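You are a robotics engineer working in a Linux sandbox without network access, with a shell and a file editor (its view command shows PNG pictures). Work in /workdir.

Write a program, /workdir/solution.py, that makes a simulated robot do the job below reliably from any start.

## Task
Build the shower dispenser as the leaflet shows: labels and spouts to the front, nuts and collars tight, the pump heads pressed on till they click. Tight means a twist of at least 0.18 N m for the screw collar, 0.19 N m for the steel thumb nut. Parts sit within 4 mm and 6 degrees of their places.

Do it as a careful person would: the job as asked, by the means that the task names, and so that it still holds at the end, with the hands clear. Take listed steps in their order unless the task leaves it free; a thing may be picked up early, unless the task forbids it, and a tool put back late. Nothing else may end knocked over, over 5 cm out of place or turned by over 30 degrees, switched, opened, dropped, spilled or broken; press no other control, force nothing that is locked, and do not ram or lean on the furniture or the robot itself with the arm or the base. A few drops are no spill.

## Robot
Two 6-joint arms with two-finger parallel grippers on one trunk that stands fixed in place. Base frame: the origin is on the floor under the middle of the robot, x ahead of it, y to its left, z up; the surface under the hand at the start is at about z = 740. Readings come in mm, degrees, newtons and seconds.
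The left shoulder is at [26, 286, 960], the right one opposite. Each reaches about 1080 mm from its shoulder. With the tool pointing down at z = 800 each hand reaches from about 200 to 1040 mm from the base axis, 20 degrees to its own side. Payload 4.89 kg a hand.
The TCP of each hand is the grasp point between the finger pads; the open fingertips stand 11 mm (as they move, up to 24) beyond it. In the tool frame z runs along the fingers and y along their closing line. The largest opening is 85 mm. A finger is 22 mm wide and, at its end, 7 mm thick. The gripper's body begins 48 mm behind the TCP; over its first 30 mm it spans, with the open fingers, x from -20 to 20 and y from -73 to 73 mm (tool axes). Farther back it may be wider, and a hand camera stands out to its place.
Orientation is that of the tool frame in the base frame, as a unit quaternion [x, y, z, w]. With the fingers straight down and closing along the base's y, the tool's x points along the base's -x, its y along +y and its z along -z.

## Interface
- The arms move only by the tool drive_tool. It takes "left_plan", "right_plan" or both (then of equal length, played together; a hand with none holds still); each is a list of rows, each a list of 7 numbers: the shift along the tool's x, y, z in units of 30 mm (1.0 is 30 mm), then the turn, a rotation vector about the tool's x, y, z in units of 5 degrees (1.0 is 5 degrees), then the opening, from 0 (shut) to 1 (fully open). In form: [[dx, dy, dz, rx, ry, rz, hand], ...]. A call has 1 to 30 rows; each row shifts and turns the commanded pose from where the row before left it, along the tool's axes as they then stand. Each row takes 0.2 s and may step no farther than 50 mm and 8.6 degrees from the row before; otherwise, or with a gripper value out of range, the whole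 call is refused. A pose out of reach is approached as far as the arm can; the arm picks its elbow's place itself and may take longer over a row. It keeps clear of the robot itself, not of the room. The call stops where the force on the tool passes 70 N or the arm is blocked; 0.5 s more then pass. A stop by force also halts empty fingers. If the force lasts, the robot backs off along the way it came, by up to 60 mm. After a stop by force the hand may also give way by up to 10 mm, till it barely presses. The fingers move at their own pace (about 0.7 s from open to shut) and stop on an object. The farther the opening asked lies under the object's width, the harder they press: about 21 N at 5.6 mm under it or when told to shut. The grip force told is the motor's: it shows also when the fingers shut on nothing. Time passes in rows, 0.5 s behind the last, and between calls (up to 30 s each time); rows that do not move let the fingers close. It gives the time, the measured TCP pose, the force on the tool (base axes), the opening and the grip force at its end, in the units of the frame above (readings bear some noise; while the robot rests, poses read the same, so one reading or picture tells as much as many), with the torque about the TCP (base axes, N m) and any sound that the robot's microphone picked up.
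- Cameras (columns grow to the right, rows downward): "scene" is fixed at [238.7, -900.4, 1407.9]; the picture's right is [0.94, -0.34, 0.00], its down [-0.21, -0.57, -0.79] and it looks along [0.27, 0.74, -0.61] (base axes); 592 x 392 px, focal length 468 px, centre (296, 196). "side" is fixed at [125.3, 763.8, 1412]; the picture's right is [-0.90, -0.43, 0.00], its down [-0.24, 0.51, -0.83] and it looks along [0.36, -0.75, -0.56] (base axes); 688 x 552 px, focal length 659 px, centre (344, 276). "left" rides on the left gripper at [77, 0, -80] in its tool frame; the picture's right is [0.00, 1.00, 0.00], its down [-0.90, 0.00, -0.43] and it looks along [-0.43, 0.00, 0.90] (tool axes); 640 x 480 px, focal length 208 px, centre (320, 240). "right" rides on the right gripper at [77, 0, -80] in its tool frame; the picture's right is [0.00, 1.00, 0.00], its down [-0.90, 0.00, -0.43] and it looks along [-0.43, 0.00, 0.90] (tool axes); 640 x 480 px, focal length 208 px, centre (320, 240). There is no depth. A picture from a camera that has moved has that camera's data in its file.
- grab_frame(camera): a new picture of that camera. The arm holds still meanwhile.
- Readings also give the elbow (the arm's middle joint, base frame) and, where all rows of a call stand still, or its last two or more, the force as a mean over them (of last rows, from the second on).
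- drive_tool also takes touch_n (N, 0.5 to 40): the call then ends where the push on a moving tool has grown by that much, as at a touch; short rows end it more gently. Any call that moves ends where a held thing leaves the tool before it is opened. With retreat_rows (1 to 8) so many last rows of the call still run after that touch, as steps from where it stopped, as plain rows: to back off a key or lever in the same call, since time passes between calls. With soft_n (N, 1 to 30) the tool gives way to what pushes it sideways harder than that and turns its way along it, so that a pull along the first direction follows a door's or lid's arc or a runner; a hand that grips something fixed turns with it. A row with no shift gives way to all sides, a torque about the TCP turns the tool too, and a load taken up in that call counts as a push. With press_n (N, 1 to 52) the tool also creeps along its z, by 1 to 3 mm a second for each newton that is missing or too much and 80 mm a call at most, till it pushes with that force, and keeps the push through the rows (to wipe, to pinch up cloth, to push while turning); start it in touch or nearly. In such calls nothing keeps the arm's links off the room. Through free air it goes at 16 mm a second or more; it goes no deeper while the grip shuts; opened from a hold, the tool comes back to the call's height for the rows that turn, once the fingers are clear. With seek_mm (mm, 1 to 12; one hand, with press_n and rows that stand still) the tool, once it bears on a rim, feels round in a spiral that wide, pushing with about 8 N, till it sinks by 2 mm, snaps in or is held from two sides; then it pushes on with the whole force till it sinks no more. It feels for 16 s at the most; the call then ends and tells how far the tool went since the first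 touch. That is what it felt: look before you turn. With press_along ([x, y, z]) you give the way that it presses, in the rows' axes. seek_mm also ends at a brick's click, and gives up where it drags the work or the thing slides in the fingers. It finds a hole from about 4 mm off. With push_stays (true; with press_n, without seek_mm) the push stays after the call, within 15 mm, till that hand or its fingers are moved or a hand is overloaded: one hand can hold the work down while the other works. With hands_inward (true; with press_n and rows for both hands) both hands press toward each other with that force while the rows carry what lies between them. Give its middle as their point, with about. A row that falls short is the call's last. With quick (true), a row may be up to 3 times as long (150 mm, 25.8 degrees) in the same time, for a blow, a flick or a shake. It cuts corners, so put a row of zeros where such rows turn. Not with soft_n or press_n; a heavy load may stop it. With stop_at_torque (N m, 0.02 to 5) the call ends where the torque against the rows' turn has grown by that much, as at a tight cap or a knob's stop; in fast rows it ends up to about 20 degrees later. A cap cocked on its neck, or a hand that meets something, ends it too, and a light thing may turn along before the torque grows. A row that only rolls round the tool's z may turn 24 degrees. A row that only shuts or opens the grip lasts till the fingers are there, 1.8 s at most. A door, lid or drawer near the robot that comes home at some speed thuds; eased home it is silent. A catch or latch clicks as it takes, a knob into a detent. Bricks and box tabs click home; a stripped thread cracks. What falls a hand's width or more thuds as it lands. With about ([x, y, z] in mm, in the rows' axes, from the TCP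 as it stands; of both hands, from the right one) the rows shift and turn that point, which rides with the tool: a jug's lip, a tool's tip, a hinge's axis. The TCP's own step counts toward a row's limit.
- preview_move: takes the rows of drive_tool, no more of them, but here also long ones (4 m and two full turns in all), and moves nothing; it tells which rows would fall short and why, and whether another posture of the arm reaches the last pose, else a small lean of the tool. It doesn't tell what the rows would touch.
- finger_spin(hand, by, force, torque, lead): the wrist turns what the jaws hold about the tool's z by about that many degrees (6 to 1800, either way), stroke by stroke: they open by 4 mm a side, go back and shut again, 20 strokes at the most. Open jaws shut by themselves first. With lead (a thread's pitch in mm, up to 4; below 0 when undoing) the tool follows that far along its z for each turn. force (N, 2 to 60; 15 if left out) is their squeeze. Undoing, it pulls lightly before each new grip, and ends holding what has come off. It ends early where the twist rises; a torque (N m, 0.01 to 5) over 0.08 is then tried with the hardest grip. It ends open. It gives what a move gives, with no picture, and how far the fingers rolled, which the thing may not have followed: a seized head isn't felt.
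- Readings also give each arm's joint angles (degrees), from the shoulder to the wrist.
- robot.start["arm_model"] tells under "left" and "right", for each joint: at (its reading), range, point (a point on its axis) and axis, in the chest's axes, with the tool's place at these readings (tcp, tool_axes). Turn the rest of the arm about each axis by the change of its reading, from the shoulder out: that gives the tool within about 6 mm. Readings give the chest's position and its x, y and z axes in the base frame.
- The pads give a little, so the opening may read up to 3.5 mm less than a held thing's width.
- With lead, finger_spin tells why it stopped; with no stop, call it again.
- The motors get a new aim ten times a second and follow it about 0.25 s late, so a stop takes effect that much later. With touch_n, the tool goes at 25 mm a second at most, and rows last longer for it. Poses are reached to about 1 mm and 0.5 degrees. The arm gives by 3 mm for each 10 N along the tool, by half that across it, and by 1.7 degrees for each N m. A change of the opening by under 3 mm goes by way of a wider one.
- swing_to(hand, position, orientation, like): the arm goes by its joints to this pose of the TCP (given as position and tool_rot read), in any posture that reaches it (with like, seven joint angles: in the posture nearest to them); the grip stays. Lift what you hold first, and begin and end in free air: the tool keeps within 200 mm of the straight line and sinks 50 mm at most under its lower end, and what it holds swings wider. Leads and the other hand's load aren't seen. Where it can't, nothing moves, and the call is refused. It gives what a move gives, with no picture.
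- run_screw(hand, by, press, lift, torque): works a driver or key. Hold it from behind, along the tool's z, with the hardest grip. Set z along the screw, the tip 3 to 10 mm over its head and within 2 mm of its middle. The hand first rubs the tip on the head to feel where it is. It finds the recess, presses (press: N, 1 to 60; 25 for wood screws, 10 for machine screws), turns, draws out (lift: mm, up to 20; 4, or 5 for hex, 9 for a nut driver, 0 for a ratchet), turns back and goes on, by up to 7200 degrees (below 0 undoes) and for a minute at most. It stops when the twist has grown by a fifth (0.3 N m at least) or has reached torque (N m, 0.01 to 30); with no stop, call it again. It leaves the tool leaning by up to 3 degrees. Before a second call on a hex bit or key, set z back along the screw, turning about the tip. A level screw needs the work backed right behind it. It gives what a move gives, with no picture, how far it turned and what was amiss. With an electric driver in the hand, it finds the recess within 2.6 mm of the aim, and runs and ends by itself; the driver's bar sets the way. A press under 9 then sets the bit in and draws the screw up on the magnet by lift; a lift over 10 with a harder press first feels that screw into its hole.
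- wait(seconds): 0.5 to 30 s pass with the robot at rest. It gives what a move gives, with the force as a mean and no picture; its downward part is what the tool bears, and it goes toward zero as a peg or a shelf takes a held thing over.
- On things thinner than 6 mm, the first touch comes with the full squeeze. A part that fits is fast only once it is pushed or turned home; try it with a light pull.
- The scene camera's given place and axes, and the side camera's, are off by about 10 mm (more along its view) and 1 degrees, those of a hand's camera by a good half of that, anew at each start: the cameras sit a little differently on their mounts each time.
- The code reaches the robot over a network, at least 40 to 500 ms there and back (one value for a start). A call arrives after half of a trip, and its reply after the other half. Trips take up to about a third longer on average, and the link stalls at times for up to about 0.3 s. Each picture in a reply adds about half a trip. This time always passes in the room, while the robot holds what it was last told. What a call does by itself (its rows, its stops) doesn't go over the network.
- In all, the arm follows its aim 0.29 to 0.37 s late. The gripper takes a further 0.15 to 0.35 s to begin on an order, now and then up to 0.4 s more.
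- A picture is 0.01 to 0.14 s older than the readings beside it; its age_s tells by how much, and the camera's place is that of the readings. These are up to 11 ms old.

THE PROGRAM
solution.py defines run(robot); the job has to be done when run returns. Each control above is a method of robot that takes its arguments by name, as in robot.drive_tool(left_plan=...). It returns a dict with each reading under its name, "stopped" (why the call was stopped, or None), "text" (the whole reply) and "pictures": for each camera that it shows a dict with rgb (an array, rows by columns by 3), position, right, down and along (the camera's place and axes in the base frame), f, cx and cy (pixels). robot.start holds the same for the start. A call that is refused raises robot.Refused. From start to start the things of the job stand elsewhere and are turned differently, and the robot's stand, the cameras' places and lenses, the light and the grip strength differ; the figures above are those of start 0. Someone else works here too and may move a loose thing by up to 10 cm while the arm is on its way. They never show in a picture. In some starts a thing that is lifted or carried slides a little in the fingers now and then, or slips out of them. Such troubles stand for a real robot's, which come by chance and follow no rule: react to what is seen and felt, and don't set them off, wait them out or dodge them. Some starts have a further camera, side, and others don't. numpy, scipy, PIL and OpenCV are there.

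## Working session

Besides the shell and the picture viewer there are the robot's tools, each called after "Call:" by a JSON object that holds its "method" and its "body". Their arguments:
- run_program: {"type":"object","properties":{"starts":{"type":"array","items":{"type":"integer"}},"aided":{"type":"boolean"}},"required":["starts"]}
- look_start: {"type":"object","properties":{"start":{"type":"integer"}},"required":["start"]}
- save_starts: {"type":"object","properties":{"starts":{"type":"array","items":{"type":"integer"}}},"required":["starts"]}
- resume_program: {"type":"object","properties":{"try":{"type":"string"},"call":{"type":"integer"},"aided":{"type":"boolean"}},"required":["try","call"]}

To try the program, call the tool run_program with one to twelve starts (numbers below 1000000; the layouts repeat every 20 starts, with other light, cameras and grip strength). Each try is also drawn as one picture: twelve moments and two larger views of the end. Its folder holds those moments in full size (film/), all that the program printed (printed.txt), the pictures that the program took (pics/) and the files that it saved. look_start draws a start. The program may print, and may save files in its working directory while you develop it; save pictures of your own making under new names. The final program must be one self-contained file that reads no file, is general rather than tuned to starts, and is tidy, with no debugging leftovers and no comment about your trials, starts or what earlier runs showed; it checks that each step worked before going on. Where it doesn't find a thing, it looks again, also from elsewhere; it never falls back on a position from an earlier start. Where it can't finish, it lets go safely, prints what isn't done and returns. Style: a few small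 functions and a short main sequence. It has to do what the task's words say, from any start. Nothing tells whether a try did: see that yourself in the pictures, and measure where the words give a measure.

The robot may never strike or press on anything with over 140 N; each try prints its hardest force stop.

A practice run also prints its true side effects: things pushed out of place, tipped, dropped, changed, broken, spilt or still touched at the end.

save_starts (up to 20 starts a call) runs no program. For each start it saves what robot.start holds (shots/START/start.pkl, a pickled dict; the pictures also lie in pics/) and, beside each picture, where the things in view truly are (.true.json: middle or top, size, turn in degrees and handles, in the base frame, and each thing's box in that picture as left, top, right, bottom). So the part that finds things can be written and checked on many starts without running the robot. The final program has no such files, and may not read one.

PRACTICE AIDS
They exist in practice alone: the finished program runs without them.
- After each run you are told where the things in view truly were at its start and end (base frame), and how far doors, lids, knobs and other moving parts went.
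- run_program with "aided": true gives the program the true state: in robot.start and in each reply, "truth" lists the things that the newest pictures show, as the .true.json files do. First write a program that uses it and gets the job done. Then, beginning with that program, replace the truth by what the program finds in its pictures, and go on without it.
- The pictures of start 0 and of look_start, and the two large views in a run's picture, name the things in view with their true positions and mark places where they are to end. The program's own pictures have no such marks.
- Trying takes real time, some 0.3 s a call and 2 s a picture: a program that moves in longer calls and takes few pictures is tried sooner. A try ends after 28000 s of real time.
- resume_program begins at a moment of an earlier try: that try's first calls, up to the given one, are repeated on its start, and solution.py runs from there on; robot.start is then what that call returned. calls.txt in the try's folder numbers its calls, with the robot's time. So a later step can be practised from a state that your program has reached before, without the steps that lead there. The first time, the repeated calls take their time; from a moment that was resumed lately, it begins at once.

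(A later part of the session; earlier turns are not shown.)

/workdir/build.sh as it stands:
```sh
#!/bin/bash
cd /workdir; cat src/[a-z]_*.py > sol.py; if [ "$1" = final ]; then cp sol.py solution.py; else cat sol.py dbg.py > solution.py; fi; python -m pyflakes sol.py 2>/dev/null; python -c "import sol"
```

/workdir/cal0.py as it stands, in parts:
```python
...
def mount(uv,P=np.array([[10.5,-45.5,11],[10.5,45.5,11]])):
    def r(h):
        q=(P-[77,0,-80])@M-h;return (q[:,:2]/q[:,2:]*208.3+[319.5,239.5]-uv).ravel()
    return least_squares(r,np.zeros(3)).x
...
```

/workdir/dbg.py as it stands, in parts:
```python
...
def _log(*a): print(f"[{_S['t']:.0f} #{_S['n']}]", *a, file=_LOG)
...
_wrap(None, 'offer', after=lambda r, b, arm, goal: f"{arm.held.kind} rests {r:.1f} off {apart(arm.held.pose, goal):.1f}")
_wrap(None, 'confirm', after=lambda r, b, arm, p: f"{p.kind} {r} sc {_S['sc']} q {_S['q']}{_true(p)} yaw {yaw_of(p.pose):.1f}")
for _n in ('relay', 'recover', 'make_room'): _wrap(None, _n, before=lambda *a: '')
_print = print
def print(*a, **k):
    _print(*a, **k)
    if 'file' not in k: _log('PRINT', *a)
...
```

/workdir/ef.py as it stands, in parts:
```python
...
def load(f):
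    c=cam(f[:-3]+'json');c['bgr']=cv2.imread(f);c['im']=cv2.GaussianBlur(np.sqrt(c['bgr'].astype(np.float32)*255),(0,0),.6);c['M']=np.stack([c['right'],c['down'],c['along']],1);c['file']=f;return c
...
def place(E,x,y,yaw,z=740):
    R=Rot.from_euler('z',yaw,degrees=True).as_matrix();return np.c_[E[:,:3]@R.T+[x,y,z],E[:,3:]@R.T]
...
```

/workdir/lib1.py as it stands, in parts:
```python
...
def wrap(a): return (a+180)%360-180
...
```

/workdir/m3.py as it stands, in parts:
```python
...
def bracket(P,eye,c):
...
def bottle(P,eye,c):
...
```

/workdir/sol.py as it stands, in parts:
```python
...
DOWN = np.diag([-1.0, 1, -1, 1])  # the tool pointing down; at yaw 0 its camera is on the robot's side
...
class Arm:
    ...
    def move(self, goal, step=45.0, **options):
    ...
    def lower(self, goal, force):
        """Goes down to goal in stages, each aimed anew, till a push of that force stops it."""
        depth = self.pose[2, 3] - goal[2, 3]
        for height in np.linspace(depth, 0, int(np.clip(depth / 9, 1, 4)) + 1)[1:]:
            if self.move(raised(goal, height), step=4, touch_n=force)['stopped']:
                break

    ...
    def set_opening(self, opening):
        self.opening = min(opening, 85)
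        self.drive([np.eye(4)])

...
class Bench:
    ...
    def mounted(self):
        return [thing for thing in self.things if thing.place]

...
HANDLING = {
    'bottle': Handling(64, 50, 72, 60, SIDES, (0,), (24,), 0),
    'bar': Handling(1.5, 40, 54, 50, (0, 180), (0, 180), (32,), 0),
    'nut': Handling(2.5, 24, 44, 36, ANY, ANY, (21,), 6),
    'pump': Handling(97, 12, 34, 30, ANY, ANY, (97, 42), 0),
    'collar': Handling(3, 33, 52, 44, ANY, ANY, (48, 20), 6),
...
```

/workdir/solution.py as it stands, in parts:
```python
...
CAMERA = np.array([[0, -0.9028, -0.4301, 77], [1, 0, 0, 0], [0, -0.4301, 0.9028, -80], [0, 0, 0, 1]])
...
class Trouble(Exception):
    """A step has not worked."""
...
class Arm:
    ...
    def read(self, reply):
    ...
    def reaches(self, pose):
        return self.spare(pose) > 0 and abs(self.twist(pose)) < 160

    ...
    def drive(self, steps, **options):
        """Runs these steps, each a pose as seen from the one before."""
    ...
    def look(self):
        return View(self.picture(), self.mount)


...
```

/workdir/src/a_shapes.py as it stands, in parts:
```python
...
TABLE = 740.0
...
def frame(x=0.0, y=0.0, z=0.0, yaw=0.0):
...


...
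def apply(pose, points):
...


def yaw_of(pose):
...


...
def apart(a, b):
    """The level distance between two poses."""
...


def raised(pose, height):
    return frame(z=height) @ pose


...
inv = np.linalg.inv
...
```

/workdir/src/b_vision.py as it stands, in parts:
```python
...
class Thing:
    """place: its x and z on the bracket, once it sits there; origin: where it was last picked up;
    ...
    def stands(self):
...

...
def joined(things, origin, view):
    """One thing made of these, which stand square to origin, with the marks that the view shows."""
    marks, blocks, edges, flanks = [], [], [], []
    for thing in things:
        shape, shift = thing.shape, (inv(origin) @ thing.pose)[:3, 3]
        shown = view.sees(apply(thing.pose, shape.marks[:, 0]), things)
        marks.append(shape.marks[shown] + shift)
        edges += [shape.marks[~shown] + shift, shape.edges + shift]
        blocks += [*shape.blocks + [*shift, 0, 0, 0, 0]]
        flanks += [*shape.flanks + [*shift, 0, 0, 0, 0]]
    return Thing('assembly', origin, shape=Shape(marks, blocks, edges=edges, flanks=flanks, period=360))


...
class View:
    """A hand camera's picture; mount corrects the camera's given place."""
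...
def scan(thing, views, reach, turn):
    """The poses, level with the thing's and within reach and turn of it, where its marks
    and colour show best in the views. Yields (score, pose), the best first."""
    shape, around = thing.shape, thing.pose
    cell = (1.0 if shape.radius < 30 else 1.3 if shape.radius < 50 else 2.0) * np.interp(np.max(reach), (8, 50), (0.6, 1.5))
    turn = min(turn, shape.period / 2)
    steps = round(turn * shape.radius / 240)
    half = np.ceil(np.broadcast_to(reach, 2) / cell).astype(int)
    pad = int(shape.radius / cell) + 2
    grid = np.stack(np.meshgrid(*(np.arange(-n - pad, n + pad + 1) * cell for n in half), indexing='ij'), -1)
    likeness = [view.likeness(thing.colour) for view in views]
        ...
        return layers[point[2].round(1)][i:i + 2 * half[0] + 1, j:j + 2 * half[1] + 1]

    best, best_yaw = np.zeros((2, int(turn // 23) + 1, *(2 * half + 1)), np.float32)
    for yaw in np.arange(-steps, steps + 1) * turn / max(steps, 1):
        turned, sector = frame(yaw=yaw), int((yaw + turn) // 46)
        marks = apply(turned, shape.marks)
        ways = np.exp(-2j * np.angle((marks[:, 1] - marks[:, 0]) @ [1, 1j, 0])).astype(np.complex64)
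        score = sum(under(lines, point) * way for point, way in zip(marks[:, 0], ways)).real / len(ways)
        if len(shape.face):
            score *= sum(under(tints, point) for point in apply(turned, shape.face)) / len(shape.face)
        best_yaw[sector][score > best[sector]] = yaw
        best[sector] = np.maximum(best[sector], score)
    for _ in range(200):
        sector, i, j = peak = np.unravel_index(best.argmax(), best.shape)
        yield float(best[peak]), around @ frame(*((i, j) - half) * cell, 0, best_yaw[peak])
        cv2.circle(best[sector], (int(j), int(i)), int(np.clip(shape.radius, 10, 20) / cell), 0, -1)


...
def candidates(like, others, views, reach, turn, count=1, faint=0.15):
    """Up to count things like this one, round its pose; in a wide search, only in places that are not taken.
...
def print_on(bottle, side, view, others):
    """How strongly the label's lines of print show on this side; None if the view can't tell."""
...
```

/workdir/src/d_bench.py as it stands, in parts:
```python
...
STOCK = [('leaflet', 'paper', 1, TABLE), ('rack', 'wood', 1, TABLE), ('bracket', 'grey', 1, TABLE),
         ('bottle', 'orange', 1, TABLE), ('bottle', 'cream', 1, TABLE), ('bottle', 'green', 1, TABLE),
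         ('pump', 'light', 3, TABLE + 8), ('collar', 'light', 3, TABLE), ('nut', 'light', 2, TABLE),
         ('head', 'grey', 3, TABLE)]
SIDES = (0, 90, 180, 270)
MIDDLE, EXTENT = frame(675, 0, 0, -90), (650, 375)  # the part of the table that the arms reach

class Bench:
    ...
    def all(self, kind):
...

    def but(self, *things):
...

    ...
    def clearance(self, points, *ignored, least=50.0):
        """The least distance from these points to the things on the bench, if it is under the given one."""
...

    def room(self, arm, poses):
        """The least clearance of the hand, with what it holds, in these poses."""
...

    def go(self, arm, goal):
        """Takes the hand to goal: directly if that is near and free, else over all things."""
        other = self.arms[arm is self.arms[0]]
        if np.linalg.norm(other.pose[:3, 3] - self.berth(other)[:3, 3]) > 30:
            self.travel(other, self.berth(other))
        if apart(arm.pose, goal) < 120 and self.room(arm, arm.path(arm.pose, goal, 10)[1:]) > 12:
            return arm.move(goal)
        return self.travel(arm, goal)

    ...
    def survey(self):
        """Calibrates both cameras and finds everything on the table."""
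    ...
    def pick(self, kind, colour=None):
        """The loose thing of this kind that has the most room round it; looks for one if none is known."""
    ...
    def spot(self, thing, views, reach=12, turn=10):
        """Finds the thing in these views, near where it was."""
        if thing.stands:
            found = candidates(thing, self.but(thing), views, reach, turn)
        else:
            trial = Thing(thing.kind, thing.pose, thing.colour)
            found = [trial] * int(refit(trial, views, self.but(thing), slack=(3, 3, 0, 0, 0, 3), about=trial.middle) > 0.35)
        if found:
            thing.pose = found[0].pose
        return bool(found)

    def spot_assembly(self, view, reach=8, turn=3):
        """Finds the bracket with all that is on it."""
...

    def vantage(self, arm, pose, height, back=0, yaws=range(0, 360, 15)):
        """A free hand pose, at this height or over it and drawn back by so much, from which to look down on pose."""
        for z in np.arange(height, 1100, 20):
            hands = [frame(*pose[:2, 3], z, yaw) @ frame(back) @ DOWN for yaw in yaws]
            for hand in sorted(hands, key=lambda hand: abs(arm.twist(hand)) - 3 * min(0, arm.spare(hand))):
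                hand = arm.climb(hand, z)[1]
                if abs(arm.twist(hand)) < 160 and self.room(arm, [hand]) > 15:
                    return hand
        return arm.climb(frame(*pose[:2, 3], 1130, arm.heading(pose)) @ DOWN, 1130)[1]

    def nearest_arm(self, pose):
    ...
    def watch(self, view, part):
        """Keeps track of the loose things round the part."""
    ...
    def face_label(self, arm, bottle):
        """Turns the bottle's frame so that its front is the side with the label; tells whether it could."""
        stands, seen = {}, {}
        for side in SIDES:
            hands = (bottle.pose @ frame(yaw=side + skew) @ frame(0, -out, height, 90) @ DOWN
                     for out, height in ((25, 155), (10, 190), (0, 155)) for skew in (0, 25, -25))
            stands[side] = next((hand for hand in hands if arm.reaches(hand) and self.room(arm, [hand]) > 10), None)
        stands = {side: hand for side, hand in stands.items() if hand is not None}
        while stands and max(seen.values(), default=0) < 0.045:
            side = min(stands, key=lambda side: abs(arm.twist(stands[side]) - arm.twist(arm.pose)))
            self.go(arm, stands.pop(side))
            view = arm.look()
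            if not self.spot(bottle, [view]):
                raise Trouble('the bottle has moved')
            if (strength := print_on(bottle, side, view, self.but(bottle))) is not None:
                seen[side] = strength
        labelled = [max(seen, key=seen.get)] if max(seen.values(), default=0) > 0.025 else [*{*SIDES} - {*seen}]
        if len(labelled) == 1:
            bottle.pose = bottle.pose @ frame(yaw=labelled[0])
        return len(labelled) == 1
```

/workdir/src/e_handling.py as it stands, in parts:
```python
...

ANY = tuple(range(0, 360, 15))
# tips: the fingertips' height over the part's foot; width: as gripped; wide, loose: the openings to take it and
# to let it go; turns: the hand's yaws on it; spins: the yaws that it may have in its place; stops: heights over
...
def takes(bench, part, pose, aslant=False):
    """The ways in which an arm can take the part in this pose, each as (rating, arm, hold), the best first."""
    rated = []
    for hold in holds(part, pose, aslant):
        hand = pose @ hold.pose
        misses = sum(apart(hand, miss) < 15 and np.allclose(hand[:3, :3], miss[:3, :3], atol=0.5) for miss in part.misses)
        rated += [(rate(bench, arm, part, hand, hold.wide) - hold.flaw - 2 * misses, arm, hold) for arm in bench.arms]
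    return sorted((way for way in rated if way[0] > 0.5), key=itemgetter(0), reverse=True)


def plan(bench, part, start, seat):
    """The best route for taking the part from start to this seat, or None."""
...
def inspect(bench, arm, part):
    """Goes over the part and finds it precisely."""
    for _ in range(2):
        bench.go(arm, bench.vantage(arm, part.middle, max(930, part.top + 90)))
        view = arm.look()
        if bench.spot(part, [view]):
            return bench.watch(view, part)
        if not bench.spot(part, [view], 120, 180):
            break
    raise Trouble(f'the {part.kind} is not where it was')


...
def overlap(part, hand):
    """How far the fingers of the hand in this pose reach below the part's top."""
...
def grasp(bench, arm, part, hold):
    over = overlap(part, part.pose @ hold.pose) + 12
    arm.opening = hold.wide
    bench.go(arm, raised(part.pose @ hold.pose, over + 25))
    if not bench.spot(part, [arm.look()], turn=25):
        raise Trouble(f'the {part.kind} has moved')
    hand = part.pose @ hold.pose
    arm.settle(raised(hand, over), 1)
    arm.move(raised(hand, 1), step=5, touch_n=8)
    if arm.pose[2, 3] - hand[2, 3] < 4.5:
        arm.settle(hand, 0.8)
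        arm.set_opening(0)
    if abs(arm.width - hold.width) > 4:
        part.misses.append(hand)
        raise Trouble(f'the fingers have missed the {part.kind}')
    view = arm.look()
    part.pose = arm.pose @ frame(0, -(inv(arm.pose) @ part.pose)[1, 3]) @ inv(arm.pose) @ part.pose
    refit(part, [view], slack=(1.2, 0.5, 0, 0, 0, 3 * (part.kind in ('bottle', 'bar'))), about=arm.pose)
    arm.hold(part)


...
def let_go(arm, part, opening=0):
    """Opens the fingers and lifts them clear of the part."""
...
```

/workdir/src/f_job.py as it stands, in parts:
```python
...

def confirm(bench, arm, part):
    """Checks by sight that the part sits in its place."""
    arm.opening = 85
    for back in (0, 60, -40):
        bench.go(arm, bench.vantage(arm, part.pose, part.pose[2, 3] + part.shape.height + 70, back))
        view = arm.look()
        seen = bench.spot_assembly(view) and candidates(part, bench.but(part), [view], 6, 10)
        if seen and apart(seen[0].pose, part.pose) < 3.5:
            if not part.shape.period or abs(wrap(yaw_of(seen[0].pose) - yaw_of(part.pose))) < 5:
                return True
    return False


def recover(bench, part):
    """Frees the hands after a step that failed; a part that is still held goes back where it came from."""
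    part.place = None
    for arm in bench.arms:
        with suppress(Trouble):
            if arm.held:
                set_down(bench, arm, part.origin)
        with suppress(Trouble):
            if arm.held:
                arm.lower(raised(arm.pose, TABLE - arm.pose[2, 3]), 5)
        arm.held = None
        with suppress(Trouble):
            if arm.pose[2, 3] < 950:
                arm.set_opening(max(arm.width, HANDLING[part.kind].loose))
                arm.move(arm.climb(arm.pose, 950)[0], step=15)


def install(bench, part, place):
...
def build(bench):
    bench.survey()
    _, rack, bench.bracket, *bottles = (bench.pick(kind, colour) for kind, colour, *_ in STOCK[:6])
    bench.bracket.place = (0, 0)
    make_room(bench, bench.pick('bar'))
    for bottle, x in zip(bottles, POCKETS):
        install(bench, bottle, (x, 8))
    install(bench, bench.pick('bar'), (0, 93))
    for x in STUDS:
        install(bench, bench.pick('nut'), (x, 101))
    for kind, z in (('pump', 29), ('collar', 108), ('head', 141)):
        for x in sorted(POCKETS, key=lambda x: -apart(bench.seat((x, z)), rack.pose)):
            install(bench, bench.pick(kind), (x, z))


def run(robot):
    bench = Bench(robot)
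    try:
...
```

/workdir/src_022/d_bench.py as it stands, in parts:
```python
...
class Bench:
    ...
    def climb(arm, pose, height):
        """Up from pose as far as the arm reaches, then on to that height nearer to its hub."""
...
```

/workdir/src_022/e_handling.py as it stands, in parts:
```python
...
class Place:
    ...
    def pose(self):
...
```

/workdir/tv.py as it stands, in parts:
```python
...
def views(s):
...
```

```bash
cd /workdir && cp -r src src_032 && python - <<'EOF'
def sub(f,a,b):
    s=open(f).read(); assert s.count(a)==1,(f,a,s.count(a)); open(f,'w').write(s.replace(a,b))
v='src/b_vision.py'; e='src/e_handling.py'; d='src/d_bench.py'; j='src/f_job.py'
sub(v,'''    and colour show best in the views. Yields (score, pose), the best first."""''',
'''    and colour show best in the views; a narrow search favours the thing's own yaw. Yields (score, pose), the best first."""''')
sub(v,'''        if len(shape.face):
            score *= sum(''','''        if np.max(reach) < 20:
            score *= np.interp(abs(yaw), (10, 30), (1, 0.88))
        if len(shape.face):
            score *= sum(''')
sub(d,'''        """Finds the thing in these views, near where it was."""
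        if thing.stands:
            found = candidates(thing, self.but(thing), views, reach, turn)
''','''        """Finds the thing in these views, near where it was. A head's round body fits any yaw, so all are tried."""
        if thing.stands:
            found = candidates(thing, self.but(thing), views, reach, 180 if thing.kind == 'head' else turn)
''')
sub(d,'''    def go(self, arm, goal):''','''    def in_sight(self, hand, point, *ignored):
        """Whether nothing stands between this point and the camera of a hand in that pose."""
        return self.clearance(np.linspace((hand @ CAMERA)[:3, 3], point, 40), *ignored) > 8

    def go(self, arm, goal):''')
sub(d,'''            stands[side] = next((hand for hand in hands if arm.reaches(hand) and self.room(arm, [hand]) > 10), None)
''','''            label = apply(bottle.pose @ frame(yaw=side), [0, -25, 50])
            stands[side] = next((hand for hand in hands if arm.reaches(hand) and self.room(arm, [hand]) > 10
                                 and self.in_sight(hand, label, bottle)), None)
''')
sub(d,'''            if not self.spot(bottle, [view]):
                raise Trouble('the bottle has moved')
            if (strength := print_on(bottle, side, view, self.but(bottle))) is not None:
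''','''            if self.spot(bottle, [view]) and (strength := print_on(bottle, side, view, self.but(bottle))) is not None:
''')
sub(d,'''    def vantage(self, arm, pose, height, back=0, yaws=range(0, 360, 15)):''','''    def vantage(self, arm, pose, height, back=0, yaws=ANY, twist=0):''')
sub(d,'''key=lambda hand: abs(arm.twist(hand)) - 3''','''key=lambda hand: abs(arm.twist(hand) - twist) - 3''')
sub(d,'''SIDES = (0, 90, 180, 270)
''','''SIDES, ANY = (0, 90, 180, 270), tuple(range(0, 360, 15))
''')
sub(e,'''ANY = tuple(range(0, 360, 15))
''','')
sub(e,'''    """Goes over the part and finds it precisely."""
    for _ in range(2):
        bench.go(arm, bench.vantage(arm, part.middle, max(930, part.top + 90)))
        view = arm.look()
        if bench.spot(part, [view]):
            return bench.watch(view, part)
        if not bench.spot(part, [view], 120, 180):
            break
''','''    """Goes over the part and finds it precisely, from other sides too if need be."""
    for twist in (0, 60, -60):
        bench.go(arm, bench.vantage(arm, part.middle, max(930, part.top + 90), twist=twist))
        view = arm.look()
        if bench.spot(part, [view]):
            return bench.watch(view, part)
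        if part.stands:
            bench.spot(part, [view], 120, 180)
''')
sub(e,'''    over = overlap(part, part.pose @ hold.pose) + 12
    arm.opening = hold.wide
    bench.go(arm, raised(part.pose @ hold.pose, over + 25))
    if not bench.spot(part, [arm.look()], turn=25):
        raise Trouble(f'the {part.kind} has moved')
    hand = part.pose @ hold.pose
''','''    hand = part.pose @ hold.pose
    over = overlap(part, hand) + 12
    arm.opening = hold.wide
    bench.go(arm, raised(hand, over + 25))
    if not bench.spot(part, [arm.look()], turn=25) or not alike(hand, part.pose @ hold.pose):
        part.misses.append(hand)
        raise Trouble(f'the {part.kind} is not seen where it was')
    hand = part.pose @ hold.pose
''')
sub(e,'''misses = sum(apart(hand, miss) < 15 and np.allclose(hand[:3, :3], miss[:3, :3], atol=0.5) for miss in part.misses)''','''misses = sum(alike(hand, miss) for miss in part.misses)''')
sub('src/a_shapes.py','''def raised(pose, height):''','''def alike(a, b):
    """Whether two poses are much the same: within 25 mm and 35 degrees."""
    return apart(a, b) < 25 and np.trace(a[:3, :3].T @ b[:3, :3]) > 1 + 2 * np.cos(np.radians(35))


def raised(pose, height):''')
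EOF
./build.sh; cat >> solution.py <<'EOF'

def build(bench):
    bench.survey()
    _, rack, bench.bracket, *bottles = (bench.pick(kind, colour) for kind, colour, *_ in STOCK[:6])
    bench.bracket.place = (0, 0)
    install(bench, bottles[1], (0, 8))
    for kind, z in (('pump', 29), ('collar', 108), ('head', 141)):
        part = bench.pick(kind); install(bench, part, (0, z))
    robot = bench.robot
    def tell(tag):
        r = robot.grab_frame(camera=arm.name)
        print(tag, [(t['name'][:9], t['centre'], t['yaw'], t['tilt']) for t in r['truth'] if np.hypot(*(np.array(t['centre'][:2]) - part.pose[:2, 3])) < 20 and 'bracket' not in t['name']])
    arm, hold, _ = plan(bench, part, part.pose, part.pose @ frame(yaw=30))
    grasp(bench, arm, part, hold); tell('before')
    for k in range(4):
        r = arm.drive([frame(yaw=-3)] * 3, stop_at_torque=0.15)
        print(k, r['stopped'], r[arm.name + '_torque'], round(yaw_of(arm.pose)), [l for l in r['text'].split('\n') if 'heard' in l]); tell('')
        if r['stopped']: break
    let_go(arm, part); tell('after')
EOF
```

```text
(no output)
```

Call:
{"method": "run_program", "body": {"starts": [214], "aided": true}}

```text
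start 214: the program ran to its end; ended at 506 s after 259 calls; force stops 0; side effects: none; picture: runs/034_start214/film.png
truly, at the start (base frame, mm): dispenser bracket middle [560.0, 17.0, 799.0], turned -90.0 degrees; orange shampoo bottle middle [586.0, 228.0, 796.0], turned -34.0 degrees; pump middle [549.0, -190.0, 809.0], turned -90.0 degrees; cream conditioner bottle middle [613.0, 491.0, 796.0], turned -13.0 degrees; pump middle [549.0, -250.0, 809.0], turned -90.0 degrees; green body wash bottle middle [665.0, 171.0, 796.0], turned -173.0 degrees; pump middle [549.0, -310.0, 809.0], turned -90.0 degrees; lock bar middle [414.0, 50.0, 756.0], turned -90.0 degrees; screw collar middle [411.0, -158.0, 749.0], turned -81.0 degrees; pump head middle [491.0, 250.0, 750.0], turned -88.0 degrees; screw collar middle [471.0, -261.0, 749.0], turned 137.0 degrees; pump head middle [525.0, 404.0, 750.0], turned -122.0 degrees; screw collar middle [389.0, -213.0, 749.0], turned -73.0 degrees; pump head middle [367.0, 434.0, 750.0], turned 154.0 degrees; steel thumb nut middle [618.0, 310.0, 747.0], turned -62.0 degrees; steel thumb nut middle [483.0, 328.0, 747.0], turned -74.0 degrees
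truly, at the end (base frame, mm): dispenser bracket middle [560.0, 17.0, 799.0], turned -90.0 degrees; orange shampoo bottle middle [586.0, 228.0, 796.0], turned -34.0 degrees; pump middle [549.0, -190.0, 809.0], turned -90.0 degrees; cream conditioner bottle middle [558.0, 17.0, 804.0], turned -87.0 degrees; pump middle [558.0, 17.0, 830.0], turned -59.0 degrees; green body wash bottle middle [665.0, 171.0, 796.0], turned -173.0 degrees; pump middle [549.0, -310.0, 809.0], turned -90.0 degrees; lock bar middle [414.0, 50.0, 756.0], turned -90.0 degrees; screw collar middle [411.0, -158.0, 749.0], turned -81.0 degrees; pump head middle [491.0, 250.0, 750.0], turned -88.0 degrees; screw collar middle [558.0, 17.0, 857.0], turned 152.0 degrees; pump head middle [525.0, 404.0, 750.0], turned -122.0 degrees; screw collar middle [389.0, -213.0, 749.0], turned -73.0 degrees; pump head middle [548.0, 9.0, 891.0], turned -52.0 degrees; steel thumb nut middle [618.0, 310.0, 747.0], turned -62.0 degrees; steel thumb nut middle [483.0, 328.0, 747.0], turned -74.0 degrees
before [('cream con', [559.0, 18.0, 805.0], -89.0, 0), ('pump', [558.0, 17.0, 830.0], -61.0, 0), ('screw col', [559.0, 18.0, 857.0], 150.0, 0), ('pump head', [546.0, 16.0, 891.0], -88.0, 0)]
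0 None [0.01, 0.01, -0.05] -19 []
 [('cream con', [558.0, 17.0, 805.0], -87.0, 0), ('pump', [558.0, 16.0, 830.0], -59.0, 0), ('screw col', [558.0, 17.0, 857.0], 152.0, 0), ('pump head', [547.0, 14.0, 891.0], -79.0, 0)]
1 None [-0.01, 0.03, -0.04] -10 []
 [('cream con', [558.0, 17.0, 805.0], -87.0, 0), ('pump', [558.0, 16.0, 830.0], -59.0, 0), ('screw col', [558.0, 17.0, 857.0], 152.0, 0), ('pump head', [547.0, 12.0, 891.0], -70.0, 0)]
2 None [-0.03, 0.0, -0.05] -1 []
 [('cream con', [558.0, 17.0, 805.0], -87.0, 0), ('pump', [558.0, 16.0, 830.0], -59.0, 0), ('screw col', [558.0, 17.0, 857.0], 152.0, 0), ('pump head', [548.0, 11.0, 891.0], -61.0, 0)]
3 None [-0.04, 0.03, -0.06] 8 []
 [('cream con', [558.0, 17.0, 805.0], -87.0, 0), ('pump', [558.0, 16.0, 830.0], -59.0, 0), ('screw col', [558.0, 17.0, 857.0], 152.0, 0), ('pump head', [549.0, 9.0, 891.0], -52.0, 0)]
after [('cream con', [558.0, 17.0, 804.0], -87.0, 0), ('pump', [558.0, 17.0, 830.0], -59.0, 0), ('screw col', [558.0, 17.0, 857.0], 152.0, 0), ('pump head', [548.0, 9.0, 891.0], -52.0, 0)]
The dispenser is built.
```

```bash
cd /workdir && python - <<'EOF'
def sub(f,a,b):
    s=open(f).read(); assert s.count(a)==1,(f,a,s.count(a)); open(f,'w').write(s.replace(a,b))
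j='src/f_job.py'; d='src/d_bench.py'
s=open(j).read(); i=s.index('def confirm('); k=s.index('def recover(')
s=s[:i]+'''def confirm(bench, arm, part, backs=(0, 60, -40)):
    """Checks by sight that the part sits in its place, and leaves its pose as seen."""
    arm.opening = 85
    for back in backs:
        bench.go(arm, bench.vantage(arm, part.pose, part.pose[2, 3] + part.shape.height + 70, back))
        view = arm.look()
        if bench.spot_assembly(view) and bench.spot(part, [view], 6) and apart(part.pose, bench.seat(part.place)) < 3.5:
            return True
    return False


def point_spout(bench, head):
    """Turns the head on its stem till, seen from straight above, its spout points to the front."""
    for _ in range(4):
        try:
            if confirm(bench, bench.nearest_arm(head.pose), head, (70, 40, 0)):
                seat = bench.seat(head.place)
                if abs(wrap(yaw_of(head.pose) - yaw_of(seat))) < 3.5:
                    return
                if route := plan(bench, head, head.pose, seat):
                    grasp(bench, route.arm, head, route.hold)
                    route.arm.move(frame(*head.pose[:3, 3], yaw_of(seat)) @ inv(route.arm.grip), stop_at_torque=0.2)
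                    let_go(route.arm, head)
        except Trouble as trouble:
            print(f'Trouble: {trouble}.')
            withdraw(bench, head)
    print('A spout is not seen to point to the front.')


def withdraw(bench, part):
    """Opens the fingers and lifts the hands clear."""
    for arm in bench.arms:
        arm.held = None
        with suppress(Trouble):
            if arm.pose[2, 3] < 950:
                arm.set_opening(max(arm.width, HANDLING[part.kind].loose))
                arm.move(arm.climb(arm.pose, 950)[0], step=15)


'''+s[k:]
open(j,'w').write(s)
sub(j,'''                arm.lower(raised(arm.pose, TABLE - arm.pose[2, 3]), 5)
        arm.held = None
        with suppress(Trouble):
            if arm.pose[2, 3] < 950:
                arm.set_opening(max(arm.width, HANDLING[part.kind].loose))
                arm.move(arm.climb(arm.pose, 950)[0], step=15)
''','''                arm.lower(raised(arm.pose, TABLE - arm.pose[2, 3]), 5)
    withdraw(bench, part)
''')
sub(j,'''            install(bench, bench.pick(kind), (x, z))

''','''            install(bench, bench.pick(kind), (x, z))
    for head in bench.all('head'):
        point_spout(bench, head)

''')
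sub('dbg.py',"after=lambda r, b, arm, p: f\"{p.kind} {r} sc","after=lambda r, b, arm, p, *a: f\"{p.kind} {r} sc")
sub('dbg.py',"for _n in ('relay', 'recover', 'make_room')","for _n in ('relay', 'recover', 'make_room', 'point_spout')")
EOF
./build.sh; sed -n '/^def install/,/^def make_room/p' src/f_job.py
```

```text
def install(bench, part, place):
    finish = {'nut': tighten, 'collar': tighten, 'head': press_on}.get(part.kind, leave)
    for attempt in range(8):
        try:
            if attempt and not bench.find(part):
                break
            arm = bring(bench, part, place)
            finish(bench, arm, part, bench.seat(place))
            part.place, part.pose = place, bench.seat(place)
            if confirm(bench, arm, part):
                return
            if finish is not leave:
                return print(f'A {part.kind} is fast, but does not show clearly in its place.')
            raise Trouble(f'the {part.kind} is not seen in its place')
        except Trouble as trouble:
            print(f'Trouble: {trouble}.')
            recover(bench, part)
    raise Trouble(f'a {part.kind} could not be fitted')


def make_room(bench, bar):
```

```bash
cd /workdir && python - <<'EOF'
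def sub(f,a,b):
    s=open(f).read(); assert s.count(a)==1,(f,a,s.count(a)); open(f,'w').write(s.replace(a,b))
v='src/b_vision.py'
sub(v,'''    """One thing made of these, which stand square to origin, with the marks that the view shows."""''','''    """One thing made of these, each in its place from origin, with the marks that the view shows."""''')
sub(v,"shape, shift = thing.shape, (inv(origin) @ thing.pose)[:3, 3]","shape, shift = thing.shape, (thing.place[0], 0, thing.place[1])")
EOF
cat > x4.py <<'EOF'

# ======== experiment: turn one head askew before the spouts are checked
_point = point_spout; _Y = []
def point_spout(bench, head):
    if not _Y:
        _Y.append(1); rng = np.random.default_rng(int(abs(bench.arms[0].mount[0]) * 1e4))
        h = bench.all('head')[rng.integers(3)]; a = rng.choice([-1, 1]) * rng.choice([7, 12, 25, 50, 75, 120])
        h.pose = bench.seat(h.place); goal = h.pose @ frame(yaw=a); route = plan(bench, h, h.pose, goal)
        if route:
            _log('ASKEW', h.place, a); grasp(bench, route.arm, h, route.hold)
            route.arm.move(frame(*h.pose[:3, 3], yaw_of(goal)) @ inv(route.arm.grip), stop_at_torque=0.2); let_go(route.arm, h)
        h.pose = bench.seat(h.place)
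    _point(bench, head)
EOF
./build.sh; cat x4.py >> solution.py; export OMP_NUM_THREADS=1; python - <<'EOF'
from sol import *
import pickle
S=pickle.load(open('shots/0/start.pkl','rb'))
class R: start=S
b=Bench(R);t=Thing('bracket',frame(600,0,740,-90));t.place=(0,0);b.bracket=t;u=Thing('bottle',b.seat((78,8)));u.place=(78,8);b.things=[t,u]
p=dict(S['pictures']['left'],tool=b.arms[1].pose,width=85)
w=joined(b.mounted(),t.pose,View(p,np.zeros(6)));print(w.shape.marks.shape,w.shape.blocks[-1],b.in_sight(frame(600,0,900)@DOWN,[600,0,800]),b.in_sight(frame(600,-78,900)@DOWN,[680,-78,745]),alike(frame(),frame(yaw=30)),alike(frame(),frame(yaw=40)))
EOF
```

```text
(165, 2, 3) [ 78.     0.   106.75  12.    12.    13.75  12.  ] True False True False
```

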